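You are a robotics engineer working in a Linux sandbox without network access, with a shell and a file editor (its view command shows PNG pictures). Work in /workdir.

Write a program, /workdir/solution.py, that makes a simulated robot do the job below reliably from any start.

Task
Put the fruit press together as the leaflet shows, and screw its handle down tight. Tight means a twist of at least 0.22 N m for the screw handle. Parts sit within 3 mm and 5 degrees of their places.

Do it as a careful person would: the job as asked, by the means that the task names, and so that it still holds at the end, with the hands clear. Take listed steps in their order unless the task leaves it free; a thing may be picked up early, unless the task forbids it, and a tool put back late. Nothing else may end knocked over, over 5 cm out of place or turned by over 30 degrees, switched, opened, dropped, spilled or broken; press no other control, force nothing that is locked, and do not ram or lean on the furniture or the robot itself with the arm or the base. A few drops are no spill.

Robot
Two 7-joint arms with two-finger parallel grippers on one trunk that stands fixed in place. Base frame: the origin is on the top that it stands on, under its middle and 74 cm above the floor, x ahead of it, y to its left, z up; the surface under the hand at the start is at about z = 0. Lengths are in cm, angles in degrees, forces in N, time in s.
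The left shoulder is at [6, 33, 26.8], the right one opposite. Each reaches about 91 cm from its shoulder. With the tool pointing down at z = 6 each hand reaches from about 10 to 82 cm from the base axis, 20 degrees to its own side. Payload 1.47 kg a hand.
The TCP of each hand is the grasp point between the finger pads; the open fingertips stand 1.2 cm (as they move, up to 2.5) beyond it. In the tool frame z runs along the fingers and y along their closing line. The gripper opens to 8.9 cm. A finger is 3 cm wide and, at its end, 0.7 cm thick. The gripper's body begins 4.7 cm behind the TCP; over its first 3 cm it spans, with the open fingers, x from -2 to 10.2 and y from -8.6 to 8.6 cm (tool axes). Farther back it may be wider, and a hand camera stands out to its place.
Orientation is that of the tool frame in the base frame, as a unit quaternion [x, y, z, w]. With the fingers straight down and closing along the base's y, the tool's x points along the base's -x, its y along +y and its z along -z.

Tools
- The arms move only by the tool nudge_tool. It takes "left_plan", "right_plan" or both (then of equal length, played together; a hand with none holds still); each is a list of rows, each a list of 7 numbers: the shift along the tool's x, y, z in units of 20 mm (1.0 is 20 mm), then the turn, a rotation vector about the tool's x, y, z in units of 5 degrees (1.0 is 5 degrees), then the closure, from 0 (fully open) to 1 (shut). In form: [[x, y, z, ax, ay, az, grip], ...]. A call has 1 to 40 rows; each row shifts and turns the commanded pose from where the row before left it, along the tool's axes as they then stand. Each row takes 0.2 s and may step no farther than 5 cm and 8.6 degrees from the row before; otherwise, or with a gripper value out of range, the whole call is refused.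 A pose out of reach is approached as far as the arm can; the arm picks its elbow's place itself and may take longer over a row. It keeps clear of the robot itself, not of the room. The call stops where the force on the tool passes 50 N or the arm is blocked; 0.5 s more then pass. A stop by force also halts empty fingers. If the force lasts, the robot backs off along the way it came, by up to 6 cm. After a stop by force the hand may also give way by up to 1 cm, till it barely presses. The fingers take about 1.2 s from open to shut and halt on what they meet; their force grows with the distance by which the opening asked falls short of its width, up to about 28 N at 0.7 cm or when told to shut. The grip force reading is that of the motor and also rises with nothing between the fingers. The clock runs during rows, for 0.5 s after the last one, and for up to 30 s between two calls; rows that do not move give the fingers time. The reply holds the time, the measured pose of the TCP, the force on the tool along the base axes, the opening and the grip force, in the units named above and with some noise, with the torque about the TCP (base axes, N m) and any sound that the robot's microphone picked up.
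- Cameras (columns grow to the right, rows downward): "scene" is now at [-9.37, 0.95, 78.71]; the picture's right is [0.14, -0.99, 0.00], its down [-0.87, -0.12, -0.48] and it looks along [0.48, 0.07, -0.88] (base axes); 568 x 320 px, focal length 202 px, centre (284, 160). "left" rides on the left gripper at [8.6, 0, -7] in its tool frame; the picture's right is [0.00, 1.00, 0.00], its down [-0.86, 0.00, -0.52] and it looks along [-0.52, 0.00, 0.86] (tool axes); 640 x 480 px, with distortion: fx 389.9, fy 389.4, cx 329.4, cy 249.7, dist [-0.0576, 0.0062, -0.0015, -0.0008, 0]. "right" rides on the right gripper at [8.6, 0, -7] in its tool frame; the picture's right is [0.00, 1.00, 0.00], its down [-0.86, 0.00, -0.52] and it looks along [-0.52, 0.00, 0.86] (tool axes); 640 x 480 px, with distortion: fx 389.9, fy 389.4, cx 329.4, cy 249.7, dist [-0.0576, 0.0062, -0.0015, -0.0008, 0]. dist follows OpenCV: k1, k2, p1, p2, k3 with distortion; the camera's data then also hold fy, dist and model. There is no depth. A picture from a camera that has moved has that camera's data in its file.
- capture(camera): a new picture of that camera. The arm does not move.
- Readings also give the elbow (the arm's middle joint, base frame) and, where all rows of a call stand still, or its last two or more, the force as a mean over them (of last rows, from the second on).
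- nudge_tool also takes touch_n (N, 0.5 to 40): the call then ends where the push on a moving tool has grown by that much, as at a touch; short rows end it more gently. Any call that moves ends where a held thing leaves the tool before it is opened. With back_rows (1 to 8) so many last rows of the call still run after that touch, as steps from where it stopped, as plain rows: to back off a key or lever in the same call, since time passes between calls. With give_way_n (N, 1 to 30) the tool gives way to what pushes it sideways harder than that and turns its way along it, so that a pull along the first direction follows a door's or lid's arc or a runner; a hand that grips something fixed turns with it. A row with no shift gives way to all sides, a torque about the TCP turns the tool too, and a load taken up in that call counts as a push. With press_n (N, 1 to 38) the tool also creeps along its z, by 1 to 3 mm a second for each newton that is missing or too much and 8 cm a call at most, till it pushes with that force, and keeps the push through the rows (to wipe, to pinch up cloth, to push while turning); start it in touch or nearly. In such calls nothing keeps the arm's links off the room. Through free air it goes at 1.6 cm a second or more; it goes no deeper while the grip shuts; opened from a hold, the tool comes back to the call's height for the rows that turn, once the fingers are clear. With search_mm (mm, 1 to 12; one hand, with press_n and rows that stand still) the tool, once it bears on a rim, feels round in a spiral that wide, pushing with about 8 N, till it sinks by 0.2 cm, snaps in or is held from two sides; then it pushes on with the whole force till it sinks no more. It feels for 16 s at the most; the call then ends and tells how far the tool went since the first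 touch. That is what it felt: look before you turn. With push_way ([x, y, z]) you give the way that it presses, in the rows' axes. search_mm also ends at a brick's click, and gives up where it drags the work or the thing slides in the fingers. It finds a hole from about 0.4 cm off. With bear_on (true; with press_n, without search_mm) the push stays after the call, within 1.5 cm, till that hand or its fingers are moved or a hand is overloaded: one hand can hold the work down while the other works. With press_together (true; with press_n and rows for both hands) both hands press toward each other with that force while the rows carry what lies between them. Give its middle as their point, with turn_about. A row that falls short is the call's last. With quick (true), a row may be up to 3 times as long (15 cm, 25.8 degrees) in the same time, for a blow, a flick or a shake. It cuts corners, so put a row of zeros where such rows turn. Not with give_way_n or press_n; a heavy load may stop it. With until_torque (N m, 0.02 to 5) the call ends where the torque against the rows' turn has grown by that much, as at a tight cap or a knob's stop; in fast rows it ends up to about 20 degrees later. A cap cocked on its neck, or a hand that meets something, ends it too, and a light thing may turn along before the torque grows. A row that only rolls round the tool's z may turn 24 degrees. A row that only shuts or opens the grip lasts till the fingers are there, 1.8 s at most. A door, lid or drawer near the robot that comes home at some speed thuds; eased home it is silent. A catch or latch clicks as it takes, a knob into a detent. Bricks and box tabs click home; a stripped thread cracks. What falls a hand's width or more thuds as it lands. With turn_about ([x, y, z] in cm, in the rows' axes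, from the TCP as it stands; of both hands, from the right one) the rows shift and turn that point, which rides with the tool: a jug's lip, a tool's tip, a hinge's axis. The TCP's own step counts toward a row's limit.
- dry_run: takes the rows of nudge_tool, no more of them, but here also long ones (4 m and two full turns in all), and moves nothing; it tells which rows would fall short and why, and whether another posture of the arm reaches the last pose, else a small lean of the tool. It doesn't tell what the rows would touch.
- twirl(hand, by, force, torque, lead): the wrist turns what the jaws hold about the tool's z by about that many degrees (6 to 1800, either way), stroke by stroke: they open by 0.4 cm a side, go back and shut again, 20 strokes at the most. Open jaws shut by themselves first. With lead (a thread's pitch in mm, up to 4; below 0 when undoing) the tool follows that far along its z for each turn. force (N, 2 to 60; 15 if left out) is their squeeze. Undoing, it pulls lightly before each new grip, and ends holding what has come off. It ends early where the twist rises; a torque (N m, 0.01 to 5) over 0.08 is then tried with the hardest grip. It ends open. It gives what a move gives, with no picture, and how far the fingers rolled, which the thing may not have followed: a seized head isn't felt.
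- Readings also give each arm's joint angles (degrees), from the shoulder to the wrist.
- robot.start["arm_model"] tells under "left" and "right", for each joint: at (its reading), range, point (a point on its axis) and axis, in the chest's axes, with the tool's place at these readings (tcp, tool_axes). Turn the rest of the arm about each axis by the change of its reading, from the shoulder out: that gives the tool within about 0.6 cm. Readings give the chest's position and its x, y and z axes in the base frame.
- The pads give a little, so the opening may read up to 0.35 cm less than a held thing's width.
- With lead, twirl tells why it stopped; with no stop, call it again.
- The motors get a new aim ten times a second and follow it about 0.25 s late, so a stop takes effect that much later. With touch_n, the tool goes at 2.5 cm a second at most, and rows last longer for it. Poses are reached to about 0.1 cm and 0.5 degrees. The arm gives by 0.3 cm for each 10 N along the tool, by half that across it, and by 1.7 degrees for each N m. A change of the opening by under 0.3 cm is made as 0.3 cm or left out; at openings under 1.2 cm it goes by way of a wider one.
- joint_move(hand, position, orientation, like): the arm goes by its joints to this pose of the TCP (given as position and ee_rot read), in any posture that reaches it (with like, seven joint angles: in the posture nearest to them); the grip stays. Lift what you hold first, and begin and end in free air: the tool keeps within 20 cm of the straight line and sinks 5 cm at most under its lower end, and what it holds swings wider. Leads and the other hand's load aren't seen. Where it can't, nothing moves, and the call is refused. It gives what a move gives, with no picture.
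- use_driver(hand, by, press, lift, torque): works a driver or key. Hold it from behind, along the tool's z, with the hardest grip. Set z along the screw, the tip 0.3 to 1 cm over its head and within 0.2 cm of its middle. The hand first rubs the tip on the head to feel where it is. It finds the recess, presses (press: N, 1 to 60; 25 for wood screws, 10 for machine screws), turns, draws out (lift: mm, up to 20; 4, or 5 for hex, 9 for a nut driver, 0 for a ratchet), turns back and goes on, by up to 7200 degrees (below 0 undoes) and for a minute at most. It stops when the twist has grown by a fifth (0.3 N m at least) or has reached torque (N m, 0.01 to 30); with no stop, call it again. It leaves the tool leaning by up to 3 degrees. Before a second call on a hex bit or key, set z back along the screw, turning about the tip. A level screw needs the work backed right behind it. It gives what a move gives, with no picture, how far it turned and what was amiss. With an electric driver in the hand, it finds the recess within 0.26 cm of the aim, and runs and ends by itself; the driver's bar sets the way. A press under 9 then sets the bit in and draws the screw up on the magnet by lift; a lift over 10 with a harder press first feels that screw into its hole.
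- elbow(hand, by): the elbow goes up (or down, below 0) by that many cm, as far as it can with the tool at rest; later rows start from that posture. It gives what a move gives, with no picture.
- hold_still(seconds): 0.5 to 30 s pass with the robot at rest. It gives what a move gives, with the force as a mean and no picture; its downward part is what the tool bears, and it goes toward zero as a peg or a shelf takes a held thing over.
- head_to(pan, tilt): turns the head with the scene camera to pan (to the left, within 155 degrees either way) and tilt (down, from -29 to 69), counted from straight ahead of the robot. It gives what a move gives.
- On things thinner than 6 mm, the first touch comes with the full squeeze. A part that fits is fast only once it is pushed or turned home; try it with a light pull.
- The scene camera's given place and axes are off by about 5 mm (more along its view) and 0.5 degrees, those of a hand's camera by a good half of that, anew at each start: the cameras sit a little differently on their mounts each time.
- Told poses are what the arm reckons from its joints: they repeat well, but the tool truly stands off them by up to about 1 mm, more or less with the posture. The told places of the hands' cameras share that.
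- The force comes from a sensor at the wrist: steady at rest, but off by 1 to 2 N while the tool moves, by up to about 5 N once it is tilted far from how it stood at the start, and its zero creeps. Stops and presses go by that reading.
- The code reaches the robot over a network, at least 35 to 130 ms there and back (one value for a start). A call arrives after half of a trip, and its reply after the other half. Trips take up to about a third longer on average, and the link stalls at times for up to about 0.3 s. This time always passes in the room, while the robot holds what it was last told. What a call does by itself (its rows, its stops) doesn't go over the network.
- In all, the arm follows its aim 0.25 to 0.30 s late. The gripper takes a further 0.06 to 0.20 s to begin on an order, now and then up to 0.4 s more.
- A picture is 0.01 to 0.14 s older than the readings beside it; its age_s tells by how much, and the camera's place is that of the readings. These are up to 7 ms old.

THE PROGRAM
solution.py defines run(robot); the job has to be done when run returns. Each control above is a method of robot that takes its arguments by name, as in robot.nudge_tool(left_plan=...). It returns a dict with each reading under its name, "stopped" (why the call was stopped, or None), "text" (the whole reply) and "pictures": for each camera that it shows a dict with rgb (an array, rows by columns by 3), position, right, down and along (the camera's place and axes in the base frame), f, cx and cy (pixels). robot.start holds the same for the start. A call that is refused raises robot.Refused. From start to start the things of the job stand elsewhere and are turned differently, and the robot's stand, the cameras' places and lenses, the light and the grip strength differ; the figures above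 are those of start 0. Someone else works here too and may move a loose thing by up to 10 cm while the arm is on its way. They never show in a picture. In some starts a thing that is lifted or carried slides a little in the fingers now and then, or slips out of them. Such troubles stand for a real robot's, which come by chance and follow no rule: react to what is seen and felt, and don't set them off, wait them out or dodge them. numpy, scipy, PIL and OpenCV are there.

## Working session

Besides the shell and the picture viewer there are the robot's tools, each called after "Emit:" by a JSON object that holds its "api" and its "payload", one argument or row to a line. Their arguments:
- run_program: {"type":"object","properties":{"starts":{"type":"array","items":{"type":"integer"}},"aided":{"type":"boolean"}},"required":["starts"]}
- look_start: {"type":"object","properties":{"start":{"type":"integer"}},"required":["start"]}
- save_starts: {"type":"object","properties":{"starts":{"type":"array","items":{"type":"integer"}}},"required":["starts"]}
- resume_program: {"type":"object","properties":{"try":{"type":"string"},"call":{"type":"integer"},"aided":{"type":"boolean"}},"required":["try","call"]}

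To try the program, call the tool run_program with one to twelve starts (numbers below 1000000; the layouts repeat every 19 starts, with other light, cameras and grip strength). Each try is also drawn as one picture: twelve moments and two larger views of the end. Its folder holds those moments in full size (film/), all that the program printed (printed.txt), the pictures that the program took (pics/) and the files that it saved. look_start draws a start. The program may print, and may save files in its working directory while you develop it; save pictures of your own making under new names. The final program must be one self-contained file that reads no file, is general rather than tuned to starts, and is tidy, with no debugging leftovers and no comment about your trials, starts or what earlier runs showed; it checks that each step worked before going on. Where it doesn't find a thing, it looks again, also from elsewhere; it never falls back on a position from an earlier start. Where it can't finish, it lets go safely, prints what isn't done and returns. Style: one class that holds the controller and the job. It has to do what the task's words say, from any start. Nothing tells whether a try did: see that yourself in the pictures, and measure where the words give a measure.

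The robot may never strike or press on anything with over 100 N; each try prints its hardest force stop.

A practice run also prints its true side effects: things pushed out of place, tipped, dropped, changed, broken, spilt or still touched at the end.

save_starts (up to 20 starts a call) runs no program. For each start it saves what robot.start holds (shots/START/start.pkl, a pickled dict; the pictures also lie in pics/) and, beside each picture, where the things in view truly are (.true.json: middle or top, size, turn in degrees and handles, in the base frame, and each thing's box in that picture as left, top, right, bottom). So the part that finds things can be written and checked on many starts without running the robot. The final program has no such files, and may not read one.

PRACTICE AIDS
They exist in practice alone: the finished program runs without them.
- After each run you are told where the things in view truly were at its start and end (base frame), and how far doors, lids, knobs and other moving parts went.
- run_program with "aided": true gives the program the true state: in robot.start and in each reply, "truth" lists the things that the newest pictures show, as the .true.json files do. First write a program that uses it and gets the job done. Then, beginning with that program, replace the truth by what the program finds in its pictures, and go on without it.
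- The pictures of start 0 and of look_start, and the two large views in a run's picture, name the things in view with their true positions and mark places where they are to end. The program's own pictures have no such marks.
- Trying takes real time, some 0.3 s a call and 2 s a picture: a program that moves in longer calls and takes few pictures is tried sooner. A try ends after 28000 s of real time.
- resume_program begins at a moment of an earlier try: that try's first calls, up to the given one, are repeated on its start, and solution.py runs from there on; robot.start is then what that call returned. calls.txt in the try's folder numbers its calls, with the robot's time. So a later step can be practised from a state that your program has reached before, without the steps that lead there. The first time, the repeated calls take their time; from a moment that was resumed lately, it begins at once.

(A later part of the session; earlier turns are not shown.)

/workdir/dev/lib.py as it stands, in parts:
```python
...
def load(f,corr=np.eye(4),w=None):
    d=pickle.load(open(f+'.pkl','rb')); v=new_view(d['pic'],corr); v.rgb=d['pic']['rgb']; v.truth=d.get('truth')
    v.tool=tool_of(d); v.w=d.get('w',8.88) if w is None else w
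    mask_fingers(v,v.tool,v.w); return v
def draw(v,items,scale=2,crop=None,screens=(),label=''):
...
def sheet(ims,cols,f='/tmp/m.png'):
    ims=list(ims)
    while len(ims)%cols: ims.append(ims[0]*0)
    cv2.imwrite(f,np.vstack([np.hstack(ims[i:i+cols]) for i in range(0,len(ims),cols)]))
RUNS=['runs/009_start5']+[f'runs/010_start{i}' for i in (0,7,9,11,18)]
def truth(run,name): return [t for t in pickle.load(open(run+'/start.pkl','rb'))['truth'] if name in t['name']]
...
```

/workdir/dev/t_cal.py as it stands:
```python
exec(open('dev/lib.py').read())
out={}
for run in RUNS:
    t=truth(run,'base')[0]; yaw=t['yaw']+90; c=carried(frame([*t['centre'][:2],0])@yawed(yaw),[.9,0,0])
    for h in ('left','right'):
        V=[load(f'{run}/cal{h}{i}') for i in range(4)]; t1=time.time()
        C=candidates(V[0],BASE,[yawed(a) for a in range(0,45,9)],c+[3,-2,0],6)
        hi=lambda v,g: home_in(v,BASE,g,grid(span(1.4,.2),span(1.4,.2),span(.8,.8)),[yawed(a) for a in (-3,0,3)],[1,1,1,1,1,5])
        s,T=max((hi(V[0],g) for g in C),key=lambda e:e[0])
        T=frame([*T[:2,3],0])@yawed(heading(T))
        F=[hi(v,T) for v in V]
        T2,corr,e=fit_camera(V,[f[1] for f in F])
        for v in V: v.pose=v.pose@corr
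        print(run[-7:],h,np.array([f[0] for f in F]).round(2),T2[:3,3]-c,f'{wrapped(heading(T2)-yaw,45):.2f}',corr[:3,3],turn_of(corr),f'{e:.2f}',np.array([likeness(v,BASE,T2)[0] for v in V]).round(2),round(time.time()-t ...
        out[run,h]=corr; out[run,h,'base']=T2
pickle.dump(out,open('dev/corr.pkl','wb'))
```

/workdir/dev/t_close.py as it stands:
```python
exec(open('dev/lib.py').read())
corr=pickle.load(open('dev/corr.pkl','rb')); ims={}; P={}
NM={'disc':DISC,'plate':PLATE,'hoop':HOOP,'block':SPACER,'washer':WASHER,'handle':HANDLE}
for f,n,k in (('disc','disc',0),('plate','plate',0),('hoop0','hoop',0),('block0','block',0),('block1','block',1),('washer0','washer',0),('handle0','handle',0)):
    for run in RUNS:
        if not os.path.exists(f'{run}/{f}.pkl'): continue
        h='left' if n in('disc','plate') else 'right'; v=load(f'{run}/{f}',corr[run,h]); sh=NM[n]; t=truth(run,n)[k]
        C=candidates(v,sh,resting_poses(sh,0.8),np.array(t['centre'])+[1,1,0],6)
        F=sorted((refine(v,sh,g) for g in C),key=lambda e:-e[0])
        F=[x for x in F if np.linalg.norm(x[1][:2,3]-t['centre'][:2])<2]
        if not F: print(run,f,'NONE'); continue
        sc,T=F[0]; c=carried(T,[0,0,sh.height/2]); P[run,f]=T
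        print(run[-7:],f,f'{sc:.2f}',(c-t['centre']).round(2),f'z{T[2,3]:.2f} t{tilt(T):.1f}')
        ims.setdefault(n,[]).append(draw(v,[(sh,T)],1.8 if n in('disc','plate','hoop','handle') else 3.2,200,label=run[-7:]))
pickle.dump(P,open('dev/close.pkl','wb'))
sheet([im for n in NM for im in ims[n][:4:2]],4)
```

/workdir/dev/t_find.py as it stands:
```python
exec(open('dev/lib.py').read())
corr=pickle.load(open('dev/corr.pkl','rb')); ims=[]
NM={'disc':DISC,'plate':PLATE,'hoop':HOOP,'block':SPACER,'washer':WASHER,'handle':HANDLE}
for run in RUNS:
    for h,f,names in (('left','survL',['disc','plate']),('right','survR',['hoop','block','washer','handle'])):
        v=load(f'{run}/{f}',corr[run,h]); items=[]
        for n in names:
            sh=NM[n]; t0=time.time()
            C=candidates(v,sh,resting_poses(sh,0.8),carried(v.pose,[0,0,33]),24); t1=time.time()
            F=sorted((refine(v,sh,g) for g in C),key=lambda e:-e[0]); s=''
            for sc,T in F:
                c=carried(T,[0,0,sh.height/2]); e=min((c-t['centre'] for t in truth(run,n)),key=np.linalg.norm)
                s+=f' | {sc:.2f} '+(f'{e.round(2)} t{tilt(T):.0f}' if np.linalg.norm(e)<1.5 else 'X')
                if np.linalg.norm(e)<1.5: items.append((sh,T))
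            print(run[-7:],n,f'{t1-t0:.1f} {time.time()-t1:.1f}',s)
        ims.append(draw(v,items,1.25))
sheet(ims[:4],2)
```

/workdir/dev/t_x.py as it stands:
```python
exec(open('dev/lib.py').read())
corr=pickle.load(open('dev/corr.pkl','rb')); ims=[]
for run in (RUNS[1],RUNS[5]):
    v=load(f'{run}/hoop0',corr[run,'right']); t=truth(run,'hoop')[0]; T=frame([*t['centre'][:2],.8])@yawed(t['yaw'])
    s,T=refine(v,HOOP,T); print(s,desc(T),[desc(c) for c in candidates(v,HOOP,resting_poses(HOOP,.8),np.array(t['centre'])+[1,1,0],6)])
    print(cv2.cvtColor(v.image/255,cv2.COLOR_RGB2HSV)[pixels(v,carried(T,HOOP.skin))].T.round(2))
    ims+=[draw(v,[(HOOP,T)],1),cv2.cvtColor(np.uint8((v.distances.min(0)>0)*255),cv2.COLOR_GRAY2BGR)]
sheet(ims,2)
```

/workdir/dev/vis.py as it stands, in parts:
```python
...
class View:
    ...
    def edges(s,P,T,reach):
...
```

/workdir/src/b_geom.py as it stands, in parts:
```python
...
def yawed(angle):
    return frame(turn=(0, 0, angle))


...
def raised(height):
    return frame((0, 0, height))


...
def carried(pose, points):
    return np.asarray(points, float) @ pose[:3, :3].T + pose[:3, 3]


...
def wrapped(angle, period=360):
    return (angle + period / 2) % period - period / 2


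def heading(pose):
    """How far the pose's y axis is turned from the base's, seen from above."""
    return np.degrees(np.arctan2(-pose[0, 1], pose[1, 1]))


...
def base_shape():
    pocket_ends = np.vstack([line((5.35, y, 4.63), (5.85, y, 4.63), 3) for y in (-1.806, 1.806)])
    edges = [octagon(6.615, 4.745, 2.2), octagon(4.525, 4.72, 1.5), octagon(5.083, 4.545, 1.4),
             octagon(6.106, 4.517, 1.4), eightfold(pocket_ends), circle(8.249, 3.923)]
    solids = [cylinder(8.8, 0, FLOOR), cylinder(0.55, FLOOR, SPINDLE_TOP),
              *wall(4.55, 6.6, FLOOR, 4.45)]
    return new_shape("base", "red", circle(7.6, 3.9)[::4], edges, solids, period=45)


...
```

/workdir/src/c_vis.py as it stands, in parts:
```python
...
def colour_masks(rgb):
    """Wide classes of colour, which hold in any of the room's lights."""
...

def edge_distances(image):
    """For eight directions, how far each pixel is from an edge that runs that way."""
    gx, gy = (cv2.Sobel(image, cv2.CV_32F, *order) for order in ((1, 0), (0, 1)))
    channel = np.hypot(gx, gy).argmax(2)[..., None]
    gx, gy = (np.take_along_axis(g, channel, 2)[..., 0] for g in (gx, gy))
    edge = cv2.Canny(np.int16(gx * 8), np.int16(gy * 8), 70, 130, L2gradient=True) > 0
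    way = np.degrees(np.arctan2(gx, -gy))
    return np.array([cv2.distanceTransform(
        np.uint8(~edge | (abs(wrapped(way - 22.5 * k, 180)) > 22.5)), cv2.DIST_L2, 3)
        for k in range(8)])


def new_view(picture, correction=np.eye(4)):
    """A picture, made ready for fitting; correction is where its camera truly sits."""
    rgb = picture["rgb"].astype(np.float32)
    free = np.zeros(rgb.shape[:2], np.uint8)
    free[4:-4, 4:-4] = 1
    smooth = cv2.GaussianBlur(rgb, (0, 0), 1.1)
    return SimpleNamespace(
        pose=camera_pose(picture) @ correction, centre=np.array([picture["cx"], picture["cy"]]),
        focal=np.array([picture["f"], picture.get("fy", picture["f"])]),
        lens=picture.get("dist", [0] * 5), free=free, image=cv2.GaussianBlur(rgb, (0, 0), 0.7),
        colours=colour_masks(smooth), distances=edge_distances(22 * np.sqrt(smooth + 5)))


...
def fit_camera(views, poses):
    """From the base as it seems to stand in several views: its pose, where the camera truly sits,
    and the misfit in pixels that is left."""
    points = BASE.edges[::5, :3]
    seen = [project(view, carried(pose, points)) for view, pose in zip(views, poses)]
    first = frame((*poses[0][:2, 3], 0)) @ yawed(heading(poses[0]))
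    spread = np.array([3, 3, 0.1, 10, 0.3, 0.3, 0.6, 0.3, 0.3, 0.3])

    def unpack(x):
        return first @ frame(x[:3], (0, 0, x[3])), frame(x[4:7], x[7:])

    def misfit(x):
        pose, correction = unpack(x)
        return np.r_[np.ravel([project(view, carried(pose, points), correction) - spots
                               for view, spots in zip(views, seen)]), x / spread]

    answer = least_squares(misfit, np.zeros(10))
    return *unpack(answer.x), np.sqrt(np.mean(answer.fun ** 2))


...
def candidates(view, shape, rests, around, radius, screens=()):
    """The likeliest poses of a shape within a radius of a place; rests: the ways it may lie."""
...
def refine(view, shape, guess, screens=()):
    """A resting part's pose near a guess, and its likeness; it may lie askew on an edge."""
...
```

View /tmp/m.png

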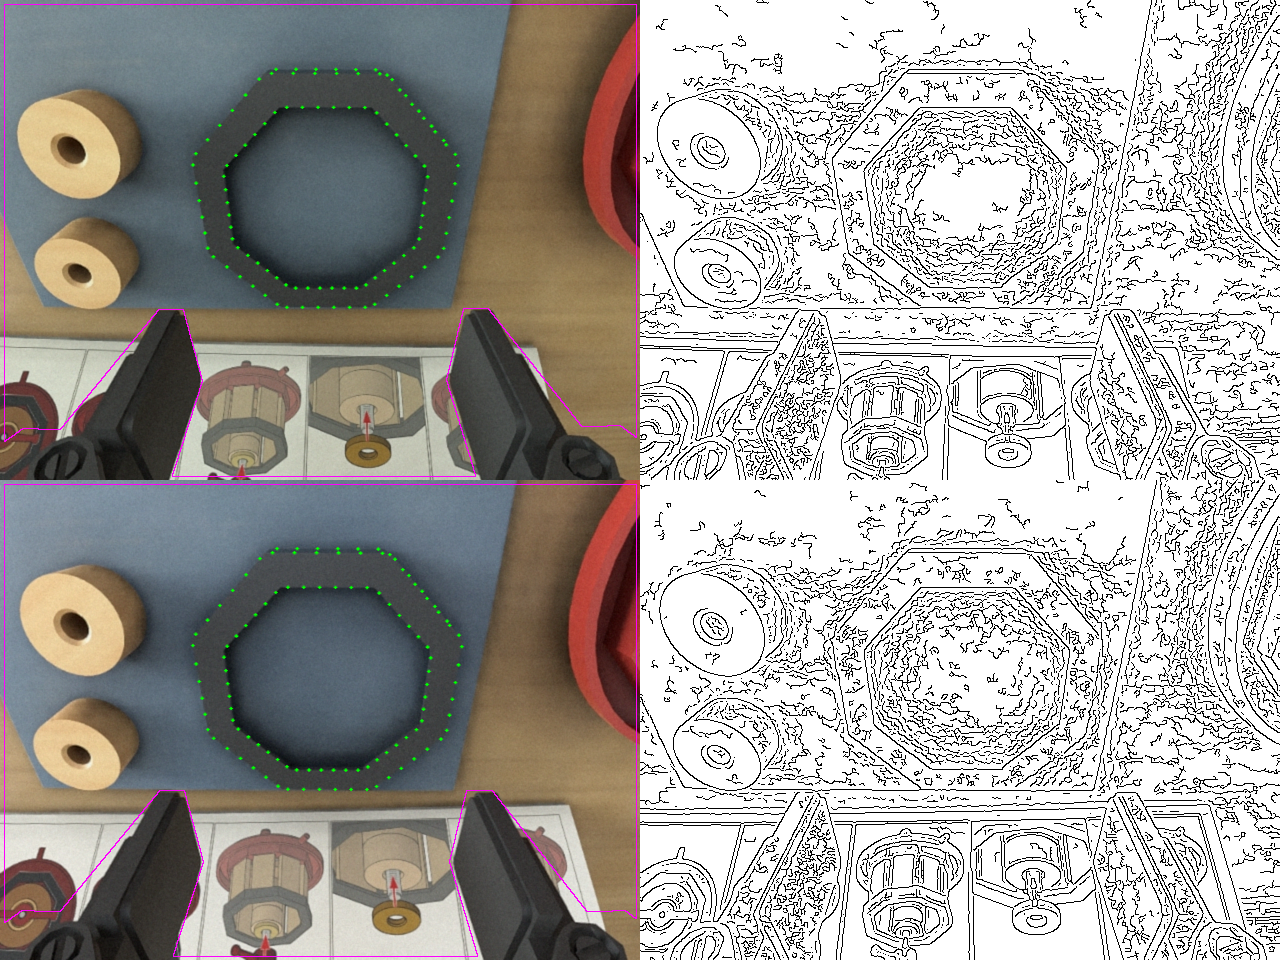

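```bash
cd /workdir && python3 - <<'EOF'
s=open('src/c_vis.py').read()
a=s.index('def edge_distances'); b=s.index('def new_view')
s=s[:a]+'''def edge_distances(rgb):
    """For eight directions, how far each pixel is from an edge that runs that way."""
    image = np.sqrt(rgb + 20)
    image = cv2.GaussianBlur(image, (0, 0), 1.2) - 0.9 * cv2.GaussianBlur(image, (0, 0), 4)
    gx, gy = (cv2.Sobel(image, cv2.CV_32F, *order, scale=300) for order in ((1, 0), (0, 1)))
    strength = np.hypot(gx, gy)
    channel = strength.argmax(2)[..., None]
    gx, gy = (np.take_along_axis(g, channel, 2)[..., 0] for g in (gx, gy))
    least = max(60, 2.6 * np.percentile(strength.max(2), 35))
    edge = cv2.Canny(np.int16(gx), np.int16(gy), least, 1.5 * least, L2gradient=True) > 0
    way = np.degrees(np.arctan2(gx, -gy))
    return np.array([cv2.distanceTransform(
        np.uint8(~edge | (abs(wrapped(way - 22.5 * k, 180)) > 22.5)), cv2.DIST_L2, 3)
        for k in range(8)])


'''+s[b:]
s=s.replace("    smooth = cv2.GaussianBlur(rgb, (0, 0), 1.1)\n","").replace("colours=colour_masks(smooth), distances=edge_distances(22 * np.sqrt(smooth + 5)))","colours=colour_masks(cv2.blur(rgb, (3, 3))), distances=edge_distances(rgb))")
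s=s.replace("spread = np.array([3, 3, 0.1, 10,","spread = np.array([3, 3, 0.01, 10,")
open('src/c_vis.py','w').write(s)
s=open('src/b_geom.py').read()
s=s.replace("4.63), (5.85, y, 4.63)","4.69), (5.85, y, 4.69)").replace("4.745","4.8").replace("4.72,","4.79,").replace("4.545","4.6").replace("4.517","4.59").replace("3.923","3.99").replace("FLOOR, 4.45)","FLOOR, 4.5)")
open('src/b_geom.py','w').write(s)
EOF
python3 dev/t_cal.py | cut -c1-200; python3 dev/t_find.py | sed -E 's/\[[^]]*\]//g' | cut -c1-70 | awk '{printf "%-70s%s", $0, (NR%2?"":"\n")}'; python3 dev/t_close.py | sed -E 's/\[[^]]*\]//g' | awk '{printf "%-36s%s", $0, (NR%4?"":"\n")}';python3 dev/t_x.py >/dev/null
```

```text
_start5 left [0.93 0.87 0.9  0.85] [ 0.065 -0.014 -0.004] -0.03 [-0.117 -0.026  0.018] [ 0.21   0.196 -0.108] 0.17 [0.91 0.86 0.91 0.84] 0.5
_start5 right [0.9  0.87 0.89 0.86] [ 0.037 -0.025  0.   ] 0.16 [-0.018  0.202  0.251] [ 0.038  0.186 -0.111] 0.12 [0.89 0.87 0.89 0.85] 0.4
_start0 left [0.94 0.86 0.9  0.89] [-0.008 -0.024  0.   ] -0.47 [-0.078 -0.248 -0.135] [ 0.037 -0.03   0.005] 0.15 [0.93 0.86 0.89 0.88] 0.4
_start0 right [0.93 0.89 0.94 0.9 ] [-0.037  0.04  -0.004] -0.42 [ 0.071  0.057 -0.076] [ 0.162  0.361 -0.046] 0.11 [0.92 0.89 0.94 0.9 ] 0.5
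_start7 left [0.91 0.86 0.92 0.87] [0.029 0.061 0.012] -0.35 [ 0.189  0.221 -0.136] [ 0.065 -0.104 -0.099] 0.20 [0.9  0.85 0.91 0.87] 0.4
_start7 right [0.93 0.86 0.9  0.86] [ 0.059 -0.039 -0.015] -0.47 [ 0.063 -0.113  0.031] [0.164 0.116 0.098] 0.23 [0.92 0.86 0.88 0.86] 0.4
_start9 left [0.91 0.85 0.93 0.87] [-0.139  0.001 -0.004] 0.29 [ 0.566 -0.082  0.337] [-0.141  0.126  0.042] 0.14 [0.91 0.85 0.92 0.87] 0.4
_start9 right [0.93 0.8  0.9  0.86] [-0.163 -0.045 -0.001] 0.49 [-0.403  0.079 -0.24 ] [ 0.008  0.08  -0.133] 0.14 [0.93 0.79 0.88 0.85] 0.4
start11 left [0.91 0.85 0.92 0.88] [0.056 0.018 0.001] -0.28 [-0.002  0.173 -0.91 ] [-0.006  0.095  0.136] 0.13 [0.89 0.85 0.92 0.88] 0.4
start11 right [0.94 0.85 0.85 0.88] [0.037 0.025 0.015] -0.20 [-0.07   0.09   1.157] [-0.172 -0.18   0.084] 0.19 [0.94 0.85 0.84 0.87] 0.4
start18 left [0.92 0.87 0.92 0.9 ] [-0.007  0.095 -0.006] -0.24 [ 0.365 -0.133  0.354] [-0.076  0.165 -0.039] 0.12 [0.92 0.86 0.91 0.9 ] 0.4
start18 right [0.92 0.89 0.93 0.9 ] [-0.095  0.119 -0.   ] -0.12 [0.096 0.025 0.105] [ 0.104 -0.021 -0.093] 0.11 [0.92 0.89 0.93 0.89] 0.4
_start5 disc 0.1 0.3  | 0.81  t0 | 0.24 X | 0.24 X | 0.17 X           _start5 plate 0.1 0.3  | 0.91  t8 | 0.29 X | 0.27 X | 0.26 X          
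_start5 hoop 1.0 0.5  | 0.94  t0 | 0.36 X | 0.35 X | 0.31 X           _start5 block 0.1 0.3  | 0.95  t15 | 0.94  t0 | 0.62 X | 0.60 X       
_start5 washer 0.1 0.1  | 0.97  t6                                    _start5 handle 4.4 0.5  | 0.88  t0 | 0.48 X | 0.44 X | 0.44 X         
_start0 disc 0.1 0.3  | 0.73  t8 | 0.23 X | 0.21 X | 0.14 X           _start0 plate 0.1 0.3  | 0.88  t7 | 0.38 X | 0.35 X | 0.33 X          
_start0 hoop 1.0 0.4  | 0.82  t0 | 0.27 X | 0.19 X                    _start0 block 0.1 0.2  | 0.94  t0 | 0.92  t0 | 0.61 X | 0.52 X        
_start0 washer 0.1 0.2  | 0.93  t0 | 0.63 X | 0.59 X | 0.27 X         _start0 handle 3.5 0.5  | 0.91  t0 | 0.50 X | 0.35 X | 0.34 X         
_start7 disc 0.1 0.1  | 0.87  t0 | 0.87  t0                           _start7 plate 0.1 0.3  | 0.88  t9 | 0.37 X | 0.34 X | 0.26 X          
_start7 hoop 1.3 0.5  | 0.92  t0 | 0.31 X | 0.24  t5 | 0.20 X         _start7 block 0.1 0.3  | 0.98  t13 | 0.94  t0 | 0.57 X | 0.55 X       
_start7 washer 0.1 0.2  | 0.97  t10 | 0.58 X | 0.57 X | 0.32 X        _start7 handle 5.5 0.7  | 0.90  t0 | 0.53 X | 0.44 X | 0.36 X         
_start9 disc 0.2 0.6  | 0.90  t0 | 0.29 X | 0.27 X | 0.18 X           _start9 plate 0.3 0.6  | 0.97  t0 | 0.60 X | 0.34 X | 0.28 X          
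_start9 hoop 1.4 0.4  | 0.95  t0 | 0.38  t6 | 0.22 X                  _start9 block 0.1 0.5  | 0.95  t0 | 0.94  t0 | 0.62 X | 0.46 X        
_start9 washer 0.1 0.4  | 0.93  t16 | 0.60 X | 0.58 X | 0.30 X        _start9 handle 5.5 0.5  | 0.91  t10 | 0.50 X | 0.40 X | 0.36 X        
start11 disc 0.1 0.3  | 0.80  t0 | 0.80  t0 | 0.24 X | 0.18 X         start11 plate 0.1 0.4  | 0.93  t7 | 0.36 X | 0.32 X | 0.26 X          
start11 hoop 1.3 0.7  | 0.92  t0 | 0.37 X | 0.24 X | 0.18 X           start11 block 0.2 0.3  | 0.99  t7 | 0.93  t0 | 0.60 X | 0.55 X        
start11 washer 0.1 0.2  | 0.93  t3 | 0.63 X | 0.54 X | 0.36 X         start11 handle 3.9 0.4  | 0.91  t0 | 0.48 X | 0.40 X | 0.33 X         
start18 disc 0.1 0.2  | 0.69  t0 | 0.18 X | 0.16 X                    start18 plate 0.1 0.3  | 0.94  t0 | 0.35 X | 0.32 X | 0.21 X          
start18 hoop 1.0 0.2  | 0.76  t0 | 0.38 X                             start18 block 0.1 0.2  | 0.95  t14 | 0.95  t0 | 0.65 X | 0.53 X       
start18 washer 0.1 0.2  | 0.94  t6 | 0.56 X | 0.56 X | 0.28 X         start18 handle 4.0 0.7  | 0.91  t0 | 0.52 X | 0.45 X | 0.36 X         
_start5 disc 0.80  z0.83 t0.1       _start0 disc 0.89  z0.65 t8.7       start11 disc 0.88  z0.76 t0.0       start18 disc 0.89  z0.81 t0.1       
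_start5 plate 0.85  z0.66 t8.0      _start0 plate 0.85  z0.60 t7.1      _start7 plate 0.92  z0.72 t9.1      _start9 plate 0.94  z0.76 t0.0      
start11 plate 0.93  z0.50 t6.6      start18 plate 0.88  z0.79 t0.1      _start5 hoop0 0.95  z0.77 t0.1      _start0 hoop0 0.75  z0.76 t0.0      
_start7 hoop0 0.93  z0.78 t0.1      _start9 hoop0 0.96  z0.81 t0.1      start11 hoop0 0.93  z0.80 t0.1      start18 hoop0 0.74  z0.83 t0.1      
_start5 block0 0.96  z0.74 t0.1     _start0 block0 0.92  z0.78 t0.0     _start7 block0 0.97  z0.81 t0.0     _start9 block0 0.97  z0.85 t0.0     
start11 block0 0.95  z0.84 t0.2     start18 block0 0.95  z0.80 t0.0     _start5 block1 0.96  z0.75 t0.1     _start0 block1 0.92  z0.79 t0.0     
_start7 block1 0.94  z0.80 t0.0     _start9 block1 0.97  z0.82 t0.0     start11 block1 0.93  z0.83 t0.1     start18 block1 0.94  z0.82 t0.0     
_start5 washer0 0.91  z1.55 t0.0    _start0 washer0 0.91  z1.55 t0.0    _start7 washer0 0.92  z1.56 t0.0    _start9 washer0 0.88  z1.29 t17.8   
start11 washer0 0.87  z1.60 t0.1    start18 washer0 0.90  z1.58 t0.0    _start5 handle0 0.87  z0.73 t0.1    _start0 handle0 0.87  z0.77 t0.0    
_start7 handle0 0.84  z0.76 t0.0    _start9 handle0 0.86  z0.80 t0.0    start11 handle0 0.87  z0.78 t0.1    start18 handle0 0.87  z0.78 t0.1    
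```

View /tmp/m.png

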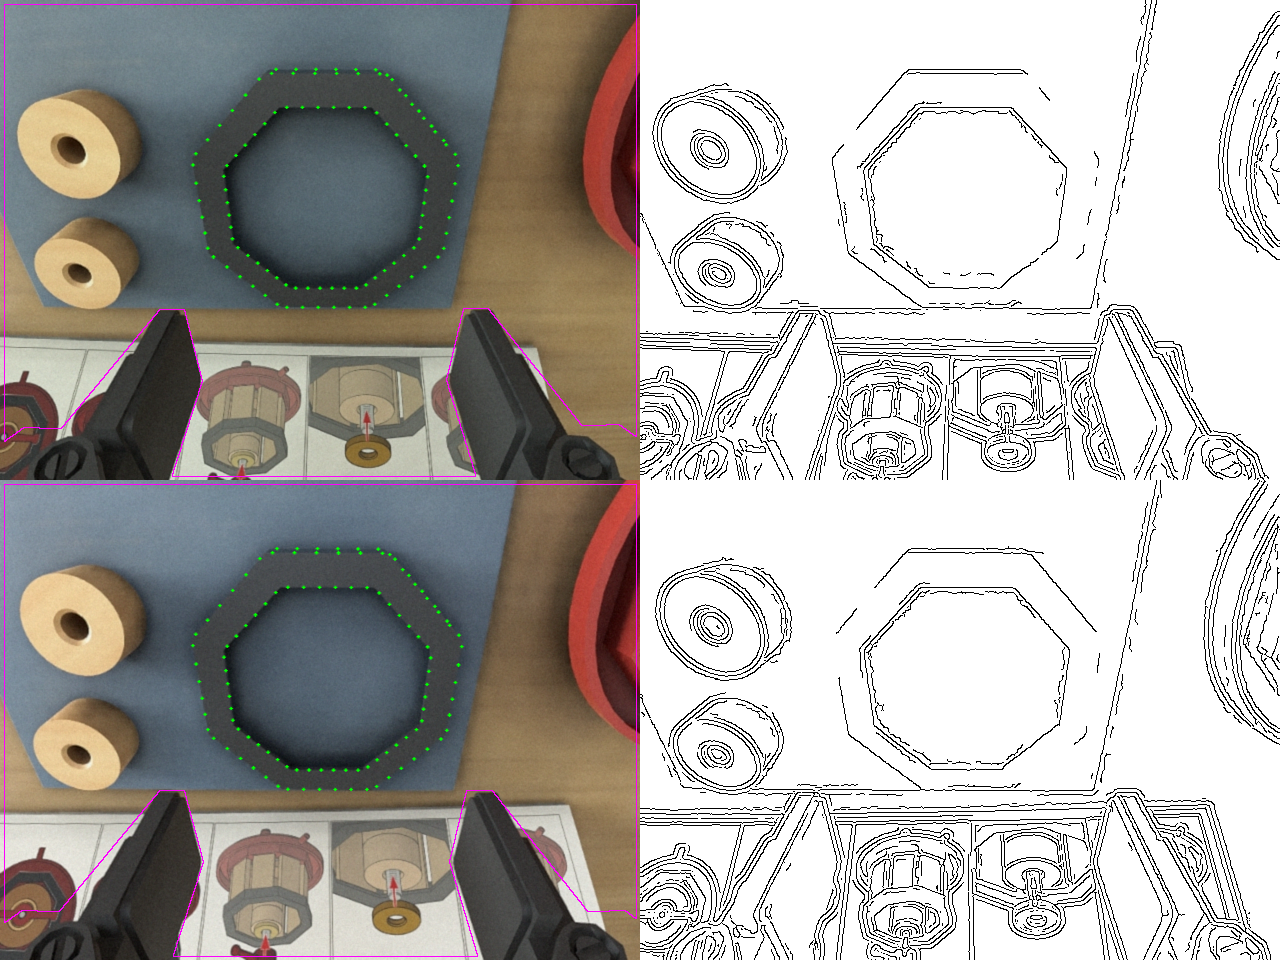

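```bash
cd /workdir && python3 - <<'EOF'
s=open('src/c_vis.py').read()
a=s.index('def edge_distances'); b=s.index('def new_view')
s=s[:a]+'''def edge_distances(rgb):
    """For eight directions, how far each pixel is from an edge that runs that way. Slopes that a
    wide blur keeps are shading, not edges."""
    def slopes(blur):
        image = cv2.GaussianBlur(np.sqrt(rgb + 20), (0, 0), blur)
        return np.array([cv2.Sobel(image, cv2.CV_32F, *order, scale=300) for order in ((1, 0), (0, 1))])

    fine, wide = slopes(1.3), slopes(4)
    fine *= np.clip(1 - 0.9 * (fine * wide).sum(0) / ((fine * fine).sum(0) + 1), 0, 1)
    strength = np.hypot(*fine)
    gx, gy = np.take_along_axis(fine, strength.argmax(2)[None, ..., None], 3)[..., 0]
    least = max(50, 3.0 * np.percentile(strength.max(2), 35))
    edge = cv2.Canny(np.int16(gx), np.int16(gy), least, 1.5 * least, L2gradient=True) > 0
    way = np.degrees(np.arctan2(gx, -gy))
    return np.array([cv2.distanceTransform(
        np.uint8(~edge | (abs(wrapped(way - 22.5 * k, 180)) > 22.5)), cv2.DIST_L2, 3)
        for k in range(8)])


'''+s[b:]
open('src/c_vis.py','w').write(s)
EOF
python3 dev/t_find.py | sed -E 's/\[[^]]*\]//g' | cut -c1-60 | awk '{printf "%-60s%s", $0, (NR%3?"":"\n")}'; python3 dev/t_close.py | sed -E 's/\[[^]]*\]//g' | awk '{printf "%-36s%s", $0, (NR%5?"":"\n")}';python3 dev/t_x.py >/dev/null
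cat > dev/t_rack.py <<'EOF'
exec(open('dev/lib.py').read())
corr=pickle.load(open('dev/corr.pkl','rb')); ims=[]
for run in RUNS:
    ts=truth(run,'stave'); c=np.mean([t['centre'] for t in ts],0)
    for f in ('rack0','rack1','survL'):
        v=load(f'{run}/{f}',corr[run,'left']); t0=time.time()
        C=candidates(v,RACK,[raised(.8)@yawed(a) for a in range(75,106,3)],c+[2,-4,0],12); t1=time.time()
        F=sorted((refine(v,RACK,g) for g in C),key=lambda e:-e[0])
        print(run[-7:],f,f'{t1-t0:.1f} {time.time()-t1:.1f}',*[f'| {s:.2f} {(carried(T,[0,0,5])-c).round(2)} {wrapped(heading(T)-ts[0]["yaw"],180):.1f}' for s,T in F[:2]])
        if F and f=='rack1': ims.append(draw(v,[(RACK,F[0][1])],1.6,260))
sheet(ims,3,'/tmp/m2.png')
EOF
echo; python3 dev/t_rack.py
```

```text
_start5 disc 0.1 0.1  | 0.87  t0 | 0.17 X                   _start5 plate 0.1 0.3  | 0.90  t8 | 0.29 X | 0.23 X | 0.21 X_start5 hoop 1.1 0.6  | 0.94  t0 | 0.37 X | 0.26 X | 0.24 X 
_start5 block 0.1 0.2  | 0.95  t15 | 0.92  t0 | 0.59 X | 0.5_start5 washer 0.1 0.1  | 0.97  t6                          _start5 handle 5.0 0.5  | 0.91  t0 | 0.50 X | 0.49 X | 0.41 
_start0 disc 0.1 0.3  | 0.69  t9 | 0.18 X | 0.18 X | 0.12 X _start0 plate 0.1 0.4  | 0.85  t7 | 0.32 X | 0.28 X | 0.27 X_start0 hoop 1.0 0.4  | 0.86  t0 | 0.24 X | 0.21 X          
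_start0 block 0.1 0.2  | 0.94  t17 | 0.93  t0 | 0.53 X | 0.4_start0 washer 0.1 0.2  | 0.92  t0 | 0.41 X | 0.41 X | 0.24 _start0 handle 3.7 0.8  | 0.90  t0 | 0.50 X | 0.35 X | 0.30 
_start7 disc 0.2 0.4  | 0.84  t0 | 0.84  t0 | 0.22 X | 0.16 _start7 plate 0.1 0.3  | 0.87  t9 | 0.26 X | 0.25 X | 0.21 X_start7 hoop 1.6 0.5  | 0.92  t0 | 0.32 X | 0.31 X | 0.22 X 
_start7 block 0.1 0.3  | 0.98  t13 | 0.93  t0 | 0.50 X | 0.4_start7 washer 0.1 0.2  | 0.97  t10 | 0.46 X | 0.43 X | 0.38_start7 handle 4.6 0.9  | 0.90  t0 | 0.43 X | 0.43 X | 0.36 
_start9 disc 0.1 0.1  | 0.84  t0 | 0.23 X                   _start9 plate 0.1 0.3  | 0.95  t0 | 0.60 X | 0.31 X | 0.26 X_start9 hoop 1.1 0.5  | 0.95  t0 | 0.34 X | 0.30  t11 | 0.25
_start9 block 0.1 0.2  | 0.95  t0 | 0.94  t0 | 0.55 X | 0.48_start9 washer 0.1 0.2  | 0.92  t16 | 0.42 X | 0.41 X | 0.33_start9 handle 6.2 0.5  | 0.90  t0 | 0.48 X | 0.34 X | 0.28 
start11 disc 0.1 0.2  | 0.82  t0 | 0.22 X | 0.13 X          start11 plate 0.1 0.4  | 0.93  t7 | 0.29 X | 0.26 X | 0.21 Xstart11 hoop 1.0 0.5  | 0.91  t0 | 0.40 X | 0.16 X | 0.14 X 
start11 block 0.1 0.2  | 0.99  t7 | 0.92  t0 | 0.65 X | 0.41start11 washer 0.1 0.2  | 0.93  t3 | 0.48 X | 0.39 X | 0.37 start11 handle 5.2 0.5  | 0.91  t0 | 0.42 X | 0.38 X | 0.30 
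start18 disc 0.1 0.1  | 0.66  t0 | 0.14 X                   start18 plate 0.1 0.5  | 0.91  t0 | 0.36 X | 0.30 X | 0.27 Xstart18 hoop 1.6 0.4  | 0.79  t0 | 0.39 X                   
start18 block 0.1 0.3  | 0.96  t14 | 0.95  t0 | 0.65 X | 0.5start18 washer 0.1 0.2  | 0.94  t6 | 0.51 X | 0.39 X | 0.38 start18 handle 5.7 0.6  | 0.91  t0 | 0.50 X | 0.45 X | 0.31 
_start5 disc 0.78  z0.83 t0.1       _start0 disc 0.86  z0.65 t8.7       start11 disc 0.87  z0.76 t0.0       start18 disc 0.85  z0.81 t0.1       _start5 plate 0.83  z0.66 t8.0      
_start0 plate 0.87  z0.60 t7.1      _start7 plate 0.92  z0.74 t9.2      _start9 plate 0.94  z0.76 t0.0      start11 plate 0.93  z0.50 t6.6      start18 plate 0.88  z0.79 t0.1      
_start5 hoop0 0.95  z0.77 t0.1      _start0 hoop0 0.80  z0.76 t0.0      _start7 hoop0 0.96  z0.78 t0.1      _start9 hoop0 0.96  z0.81 t0.1      start11 hoop0 0.93  z0.80 t0.1      
start18 hoop0 0.83  z0.83 t0.1      _start5 block0 0.97  z0.74 t0.1     _start0 block0 0.92  z0.78 t0.0     _start7 block0 0.97  z0.81 t0.0     _start9 block0 0.98  z0.85 t0.0     
start11 block0 0.96  z0.85 t0.0     start18 block0 0.97  z0.80 t0.0     _start5 block1 0.97  z0.75 t0.1     _start0 block1 0.93  z0.79 t0.0     _start7 block1 0.96  z0.80 t0.0     
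_start9 block1 0.96  z0.82 t0.0     start11 block1 0.94  z0.83 t0.1     start18 block1 0.94  z0.82 t0.0     _start5 washer0 0.91  z1.55 t0.0    _start0 washer0 0.91  z1.55 t0.0    
_start7 washer0 0.90  z1.56 t0.0    _start9 washer0 0.90  z1.32 t18.0   start11 washer0 0.86  z1.60 t0.1    start18 washer0 0.91  z1.58 t0.0    _start5 handle0 0.85  z0.73 t0.2    
_start0 handle0 0.74  z0.77 t0.0    _start7 handle0 0.83  z0.76 t0.0    _start9 handle0 0.84  z0.80 t0.1    start11 handle0 0.87  z0.77 t0.1    start18 handle0 0.85  z0.78 t0.1    

_start5 rack0 0.5 0.2 | 0.88 [ 0.07 -0.01 -0.12] -0.2 | 0.78 [-0.38  6.59 -0.15] -0.1
_start5 rack1 0.5 0.2 | 0.84 [ 0.04  0.01 -0.15] -0.2 | 0.66 [ 0.5  -6.54 -0.21] -0.2
_start5 survL 0.5 0.4 | 0.88 [ 0.07 -0.01 -0.08] -0.2 | 0.82 [ 0.51 -6.6  -0.09] -0.3
_start0 rack0 0.5 0.2 | 0.82 [ 0.    0.03 -0.13] -0.1 | 0.63 [-0.45  6.63 -0.17] -0.1
_start0 rack1 0.5 0.2 | 0.84 [-0.02 -0.02 -0.06] -0.2 | 0.68 [-0.45  6.59 -0.1 ] -0.1
_start0 survL 0.4 0.2 | 0.82 [-0.01  0.03 -0.11] 0.0 | 0.72 [ 0.48 -6.57 -0.15] -0.1
_start7 rack0 0.5 0.2 | 0.91 [-0.05  0.04 -0.11] -0.3 | 0.81 [ 0.44  6.64 -0.14] -0.3
_start7 rack1 0.5 0.2 | 0.88 [ 0.01  0.16 -0.16] -0.2 | 0.87 [ 0.51  6.77 -0.16] -0.2
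_start7 survL 0.4 0.2 | 0.59 [ 0.    0.15 -0.18] -0.3 | 0.55 [-0.47 -6.45 -0.22] -0.4
_start9 rack0 0.7 0.2 | 0.90 [-0.12  0.02 -0.14] -0.4 | 0.75 [ 0.05  6.65 -0.18] -0.4
_start9 rack1 0.5 0.2 | 0.86 [-0.1  -0.04 -0.24] -0.4 | 0.69 [ 0.05  6.56 -0.22] -0.5
_start9 survL 0.6 0.2 | 0.37 [ -5.7 -13.    0.3] -0.0 | 0.33 [-5.32 -6.38 -0.2 ] -2.3
start11 rack0 0.5 0.2 | 0.82 [ 0.01 -0.01 -0.15] -0.3 | 0.68 [-0.53  6.61 -0.21] -0.3
start11 rack1 0.5 0.4 | 0.84 [-0.01 -0.03 -0.11] -0.2 | 0.66 [-0.61  6.52 -0.02] -0.3
start11 survL 0.4 0.3 | 0.56 [ 0.08 -0.01 -0.23] -0.4 | 0.56 [-0.46  6.58 -0.22] -0.4
start18 rack0 0.5 0.4 | 0.82 [ 0.02  0.12 -0.15] -0.0 | 0.64 [ 0.02  6.73 -0.19] -0.1
start18 rack1 0.5 0.2 | 0.85 [ 0.01  0.02 -0.09] -0.0 | 0.69 [-0.02  6.6  -0.05] -0.1
start18 survL 0.4 0.3 | 0.73 [ 0.05  0.04 -0.15] -0.1 | 0.62 [ 0.06  6.64 -0.14] -0.2
```

View /tmp/m2.png

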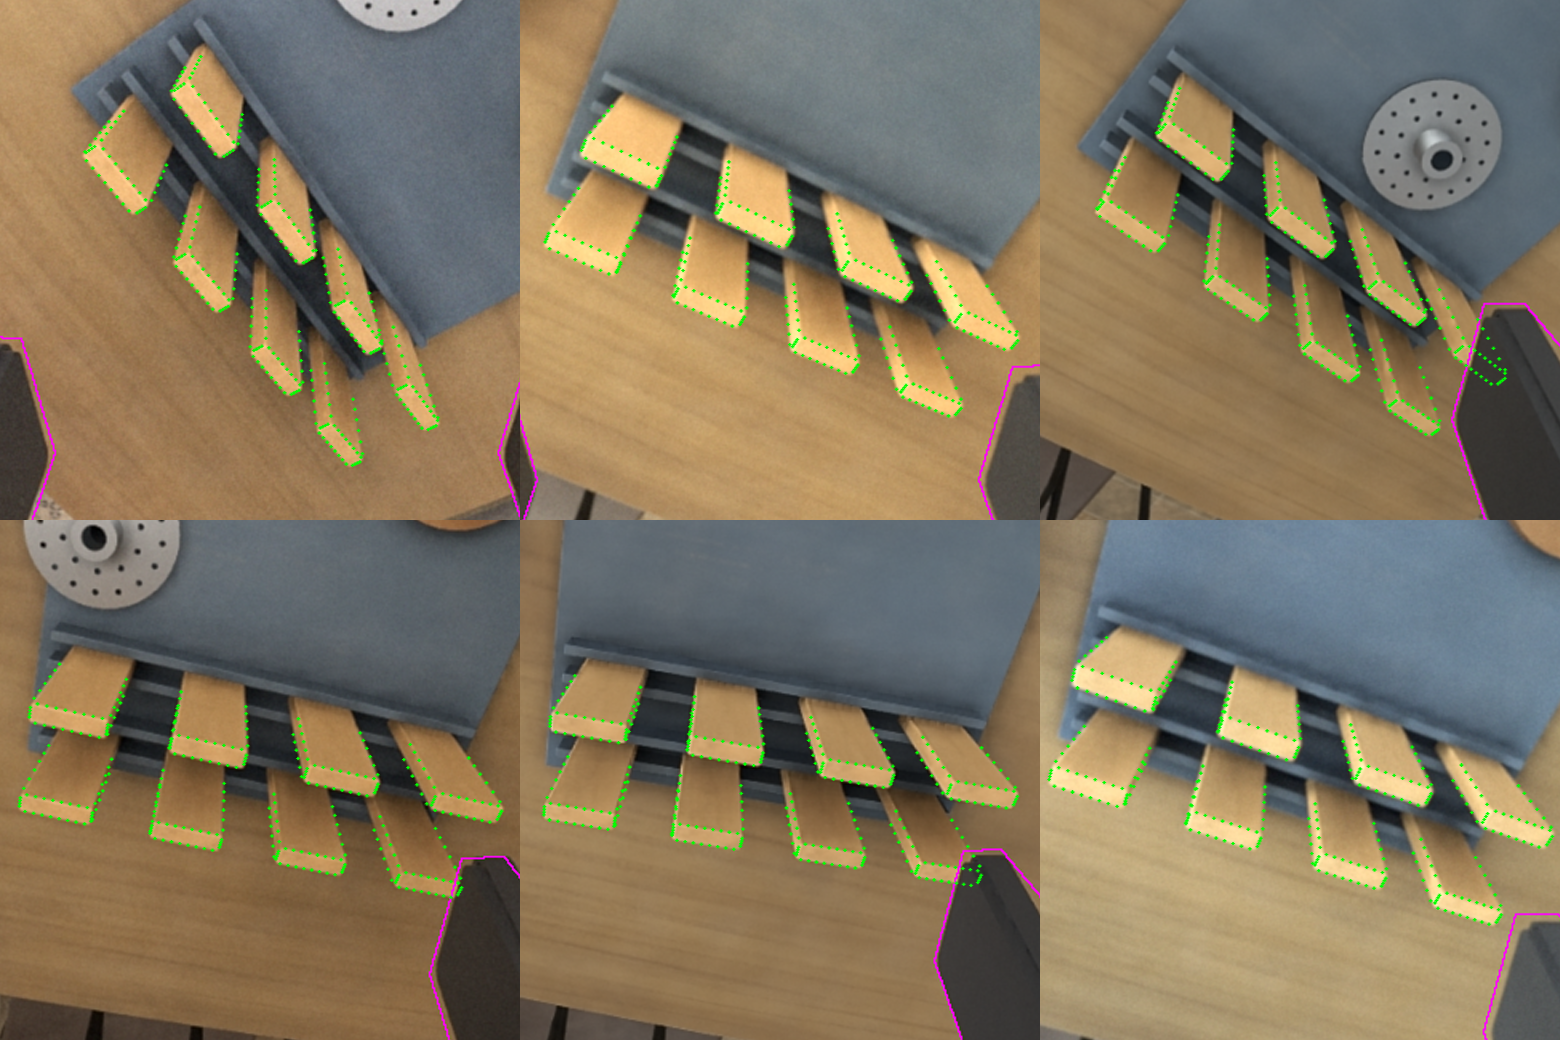

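```bash
cd /workdir && cat > dev/t_x.py <<'EOF'
exec(open('dev/lib.py').read())
ims=[]
for f in ('st_a','st_b0','st_b1','st_c0','st_c3','st_c6'):
    d=pickle.load(open(f'runs/004_start3/{f}.pkl','rb')); im=d['pic']['rgb'][60:480,170:490,::-1]; ims.append(cv2.resize(im,None,fx=1.6,fy=1.6,interpolation=cv2.INTER_CUBIC)); print(f,d['pose'][0],d['he'])
sheet(ims,3)
EOF
python3 dev/t_x.py
```

```text
st_a [41.69 15.78 23.98] [ 0.271 -0.169 -0.018  0.231  0.008  0.624]
st_b0 [41.82 15.95 28.02] [ 0.271 -0.169 -0.018  0.231  0.008  0.624]
st_b1 [41.74 22.33 28.16] [ 0.271 -0.169 -0.018  0.231  0.008  0.624]
st_c0 [33.44 -9.9  15.45] [ 0.271 -0.169 -0.018  0.231  0.008  0.624]
st_c3 [27.78 -4.42 15.43] [ 0.271 -0.169 -0.018  0.231  0.008  0.624]
st_c6 [37.3  -0.29 15.41] [ 0.271 -0.169 -0.018  0.231  0.008  0.624]
```

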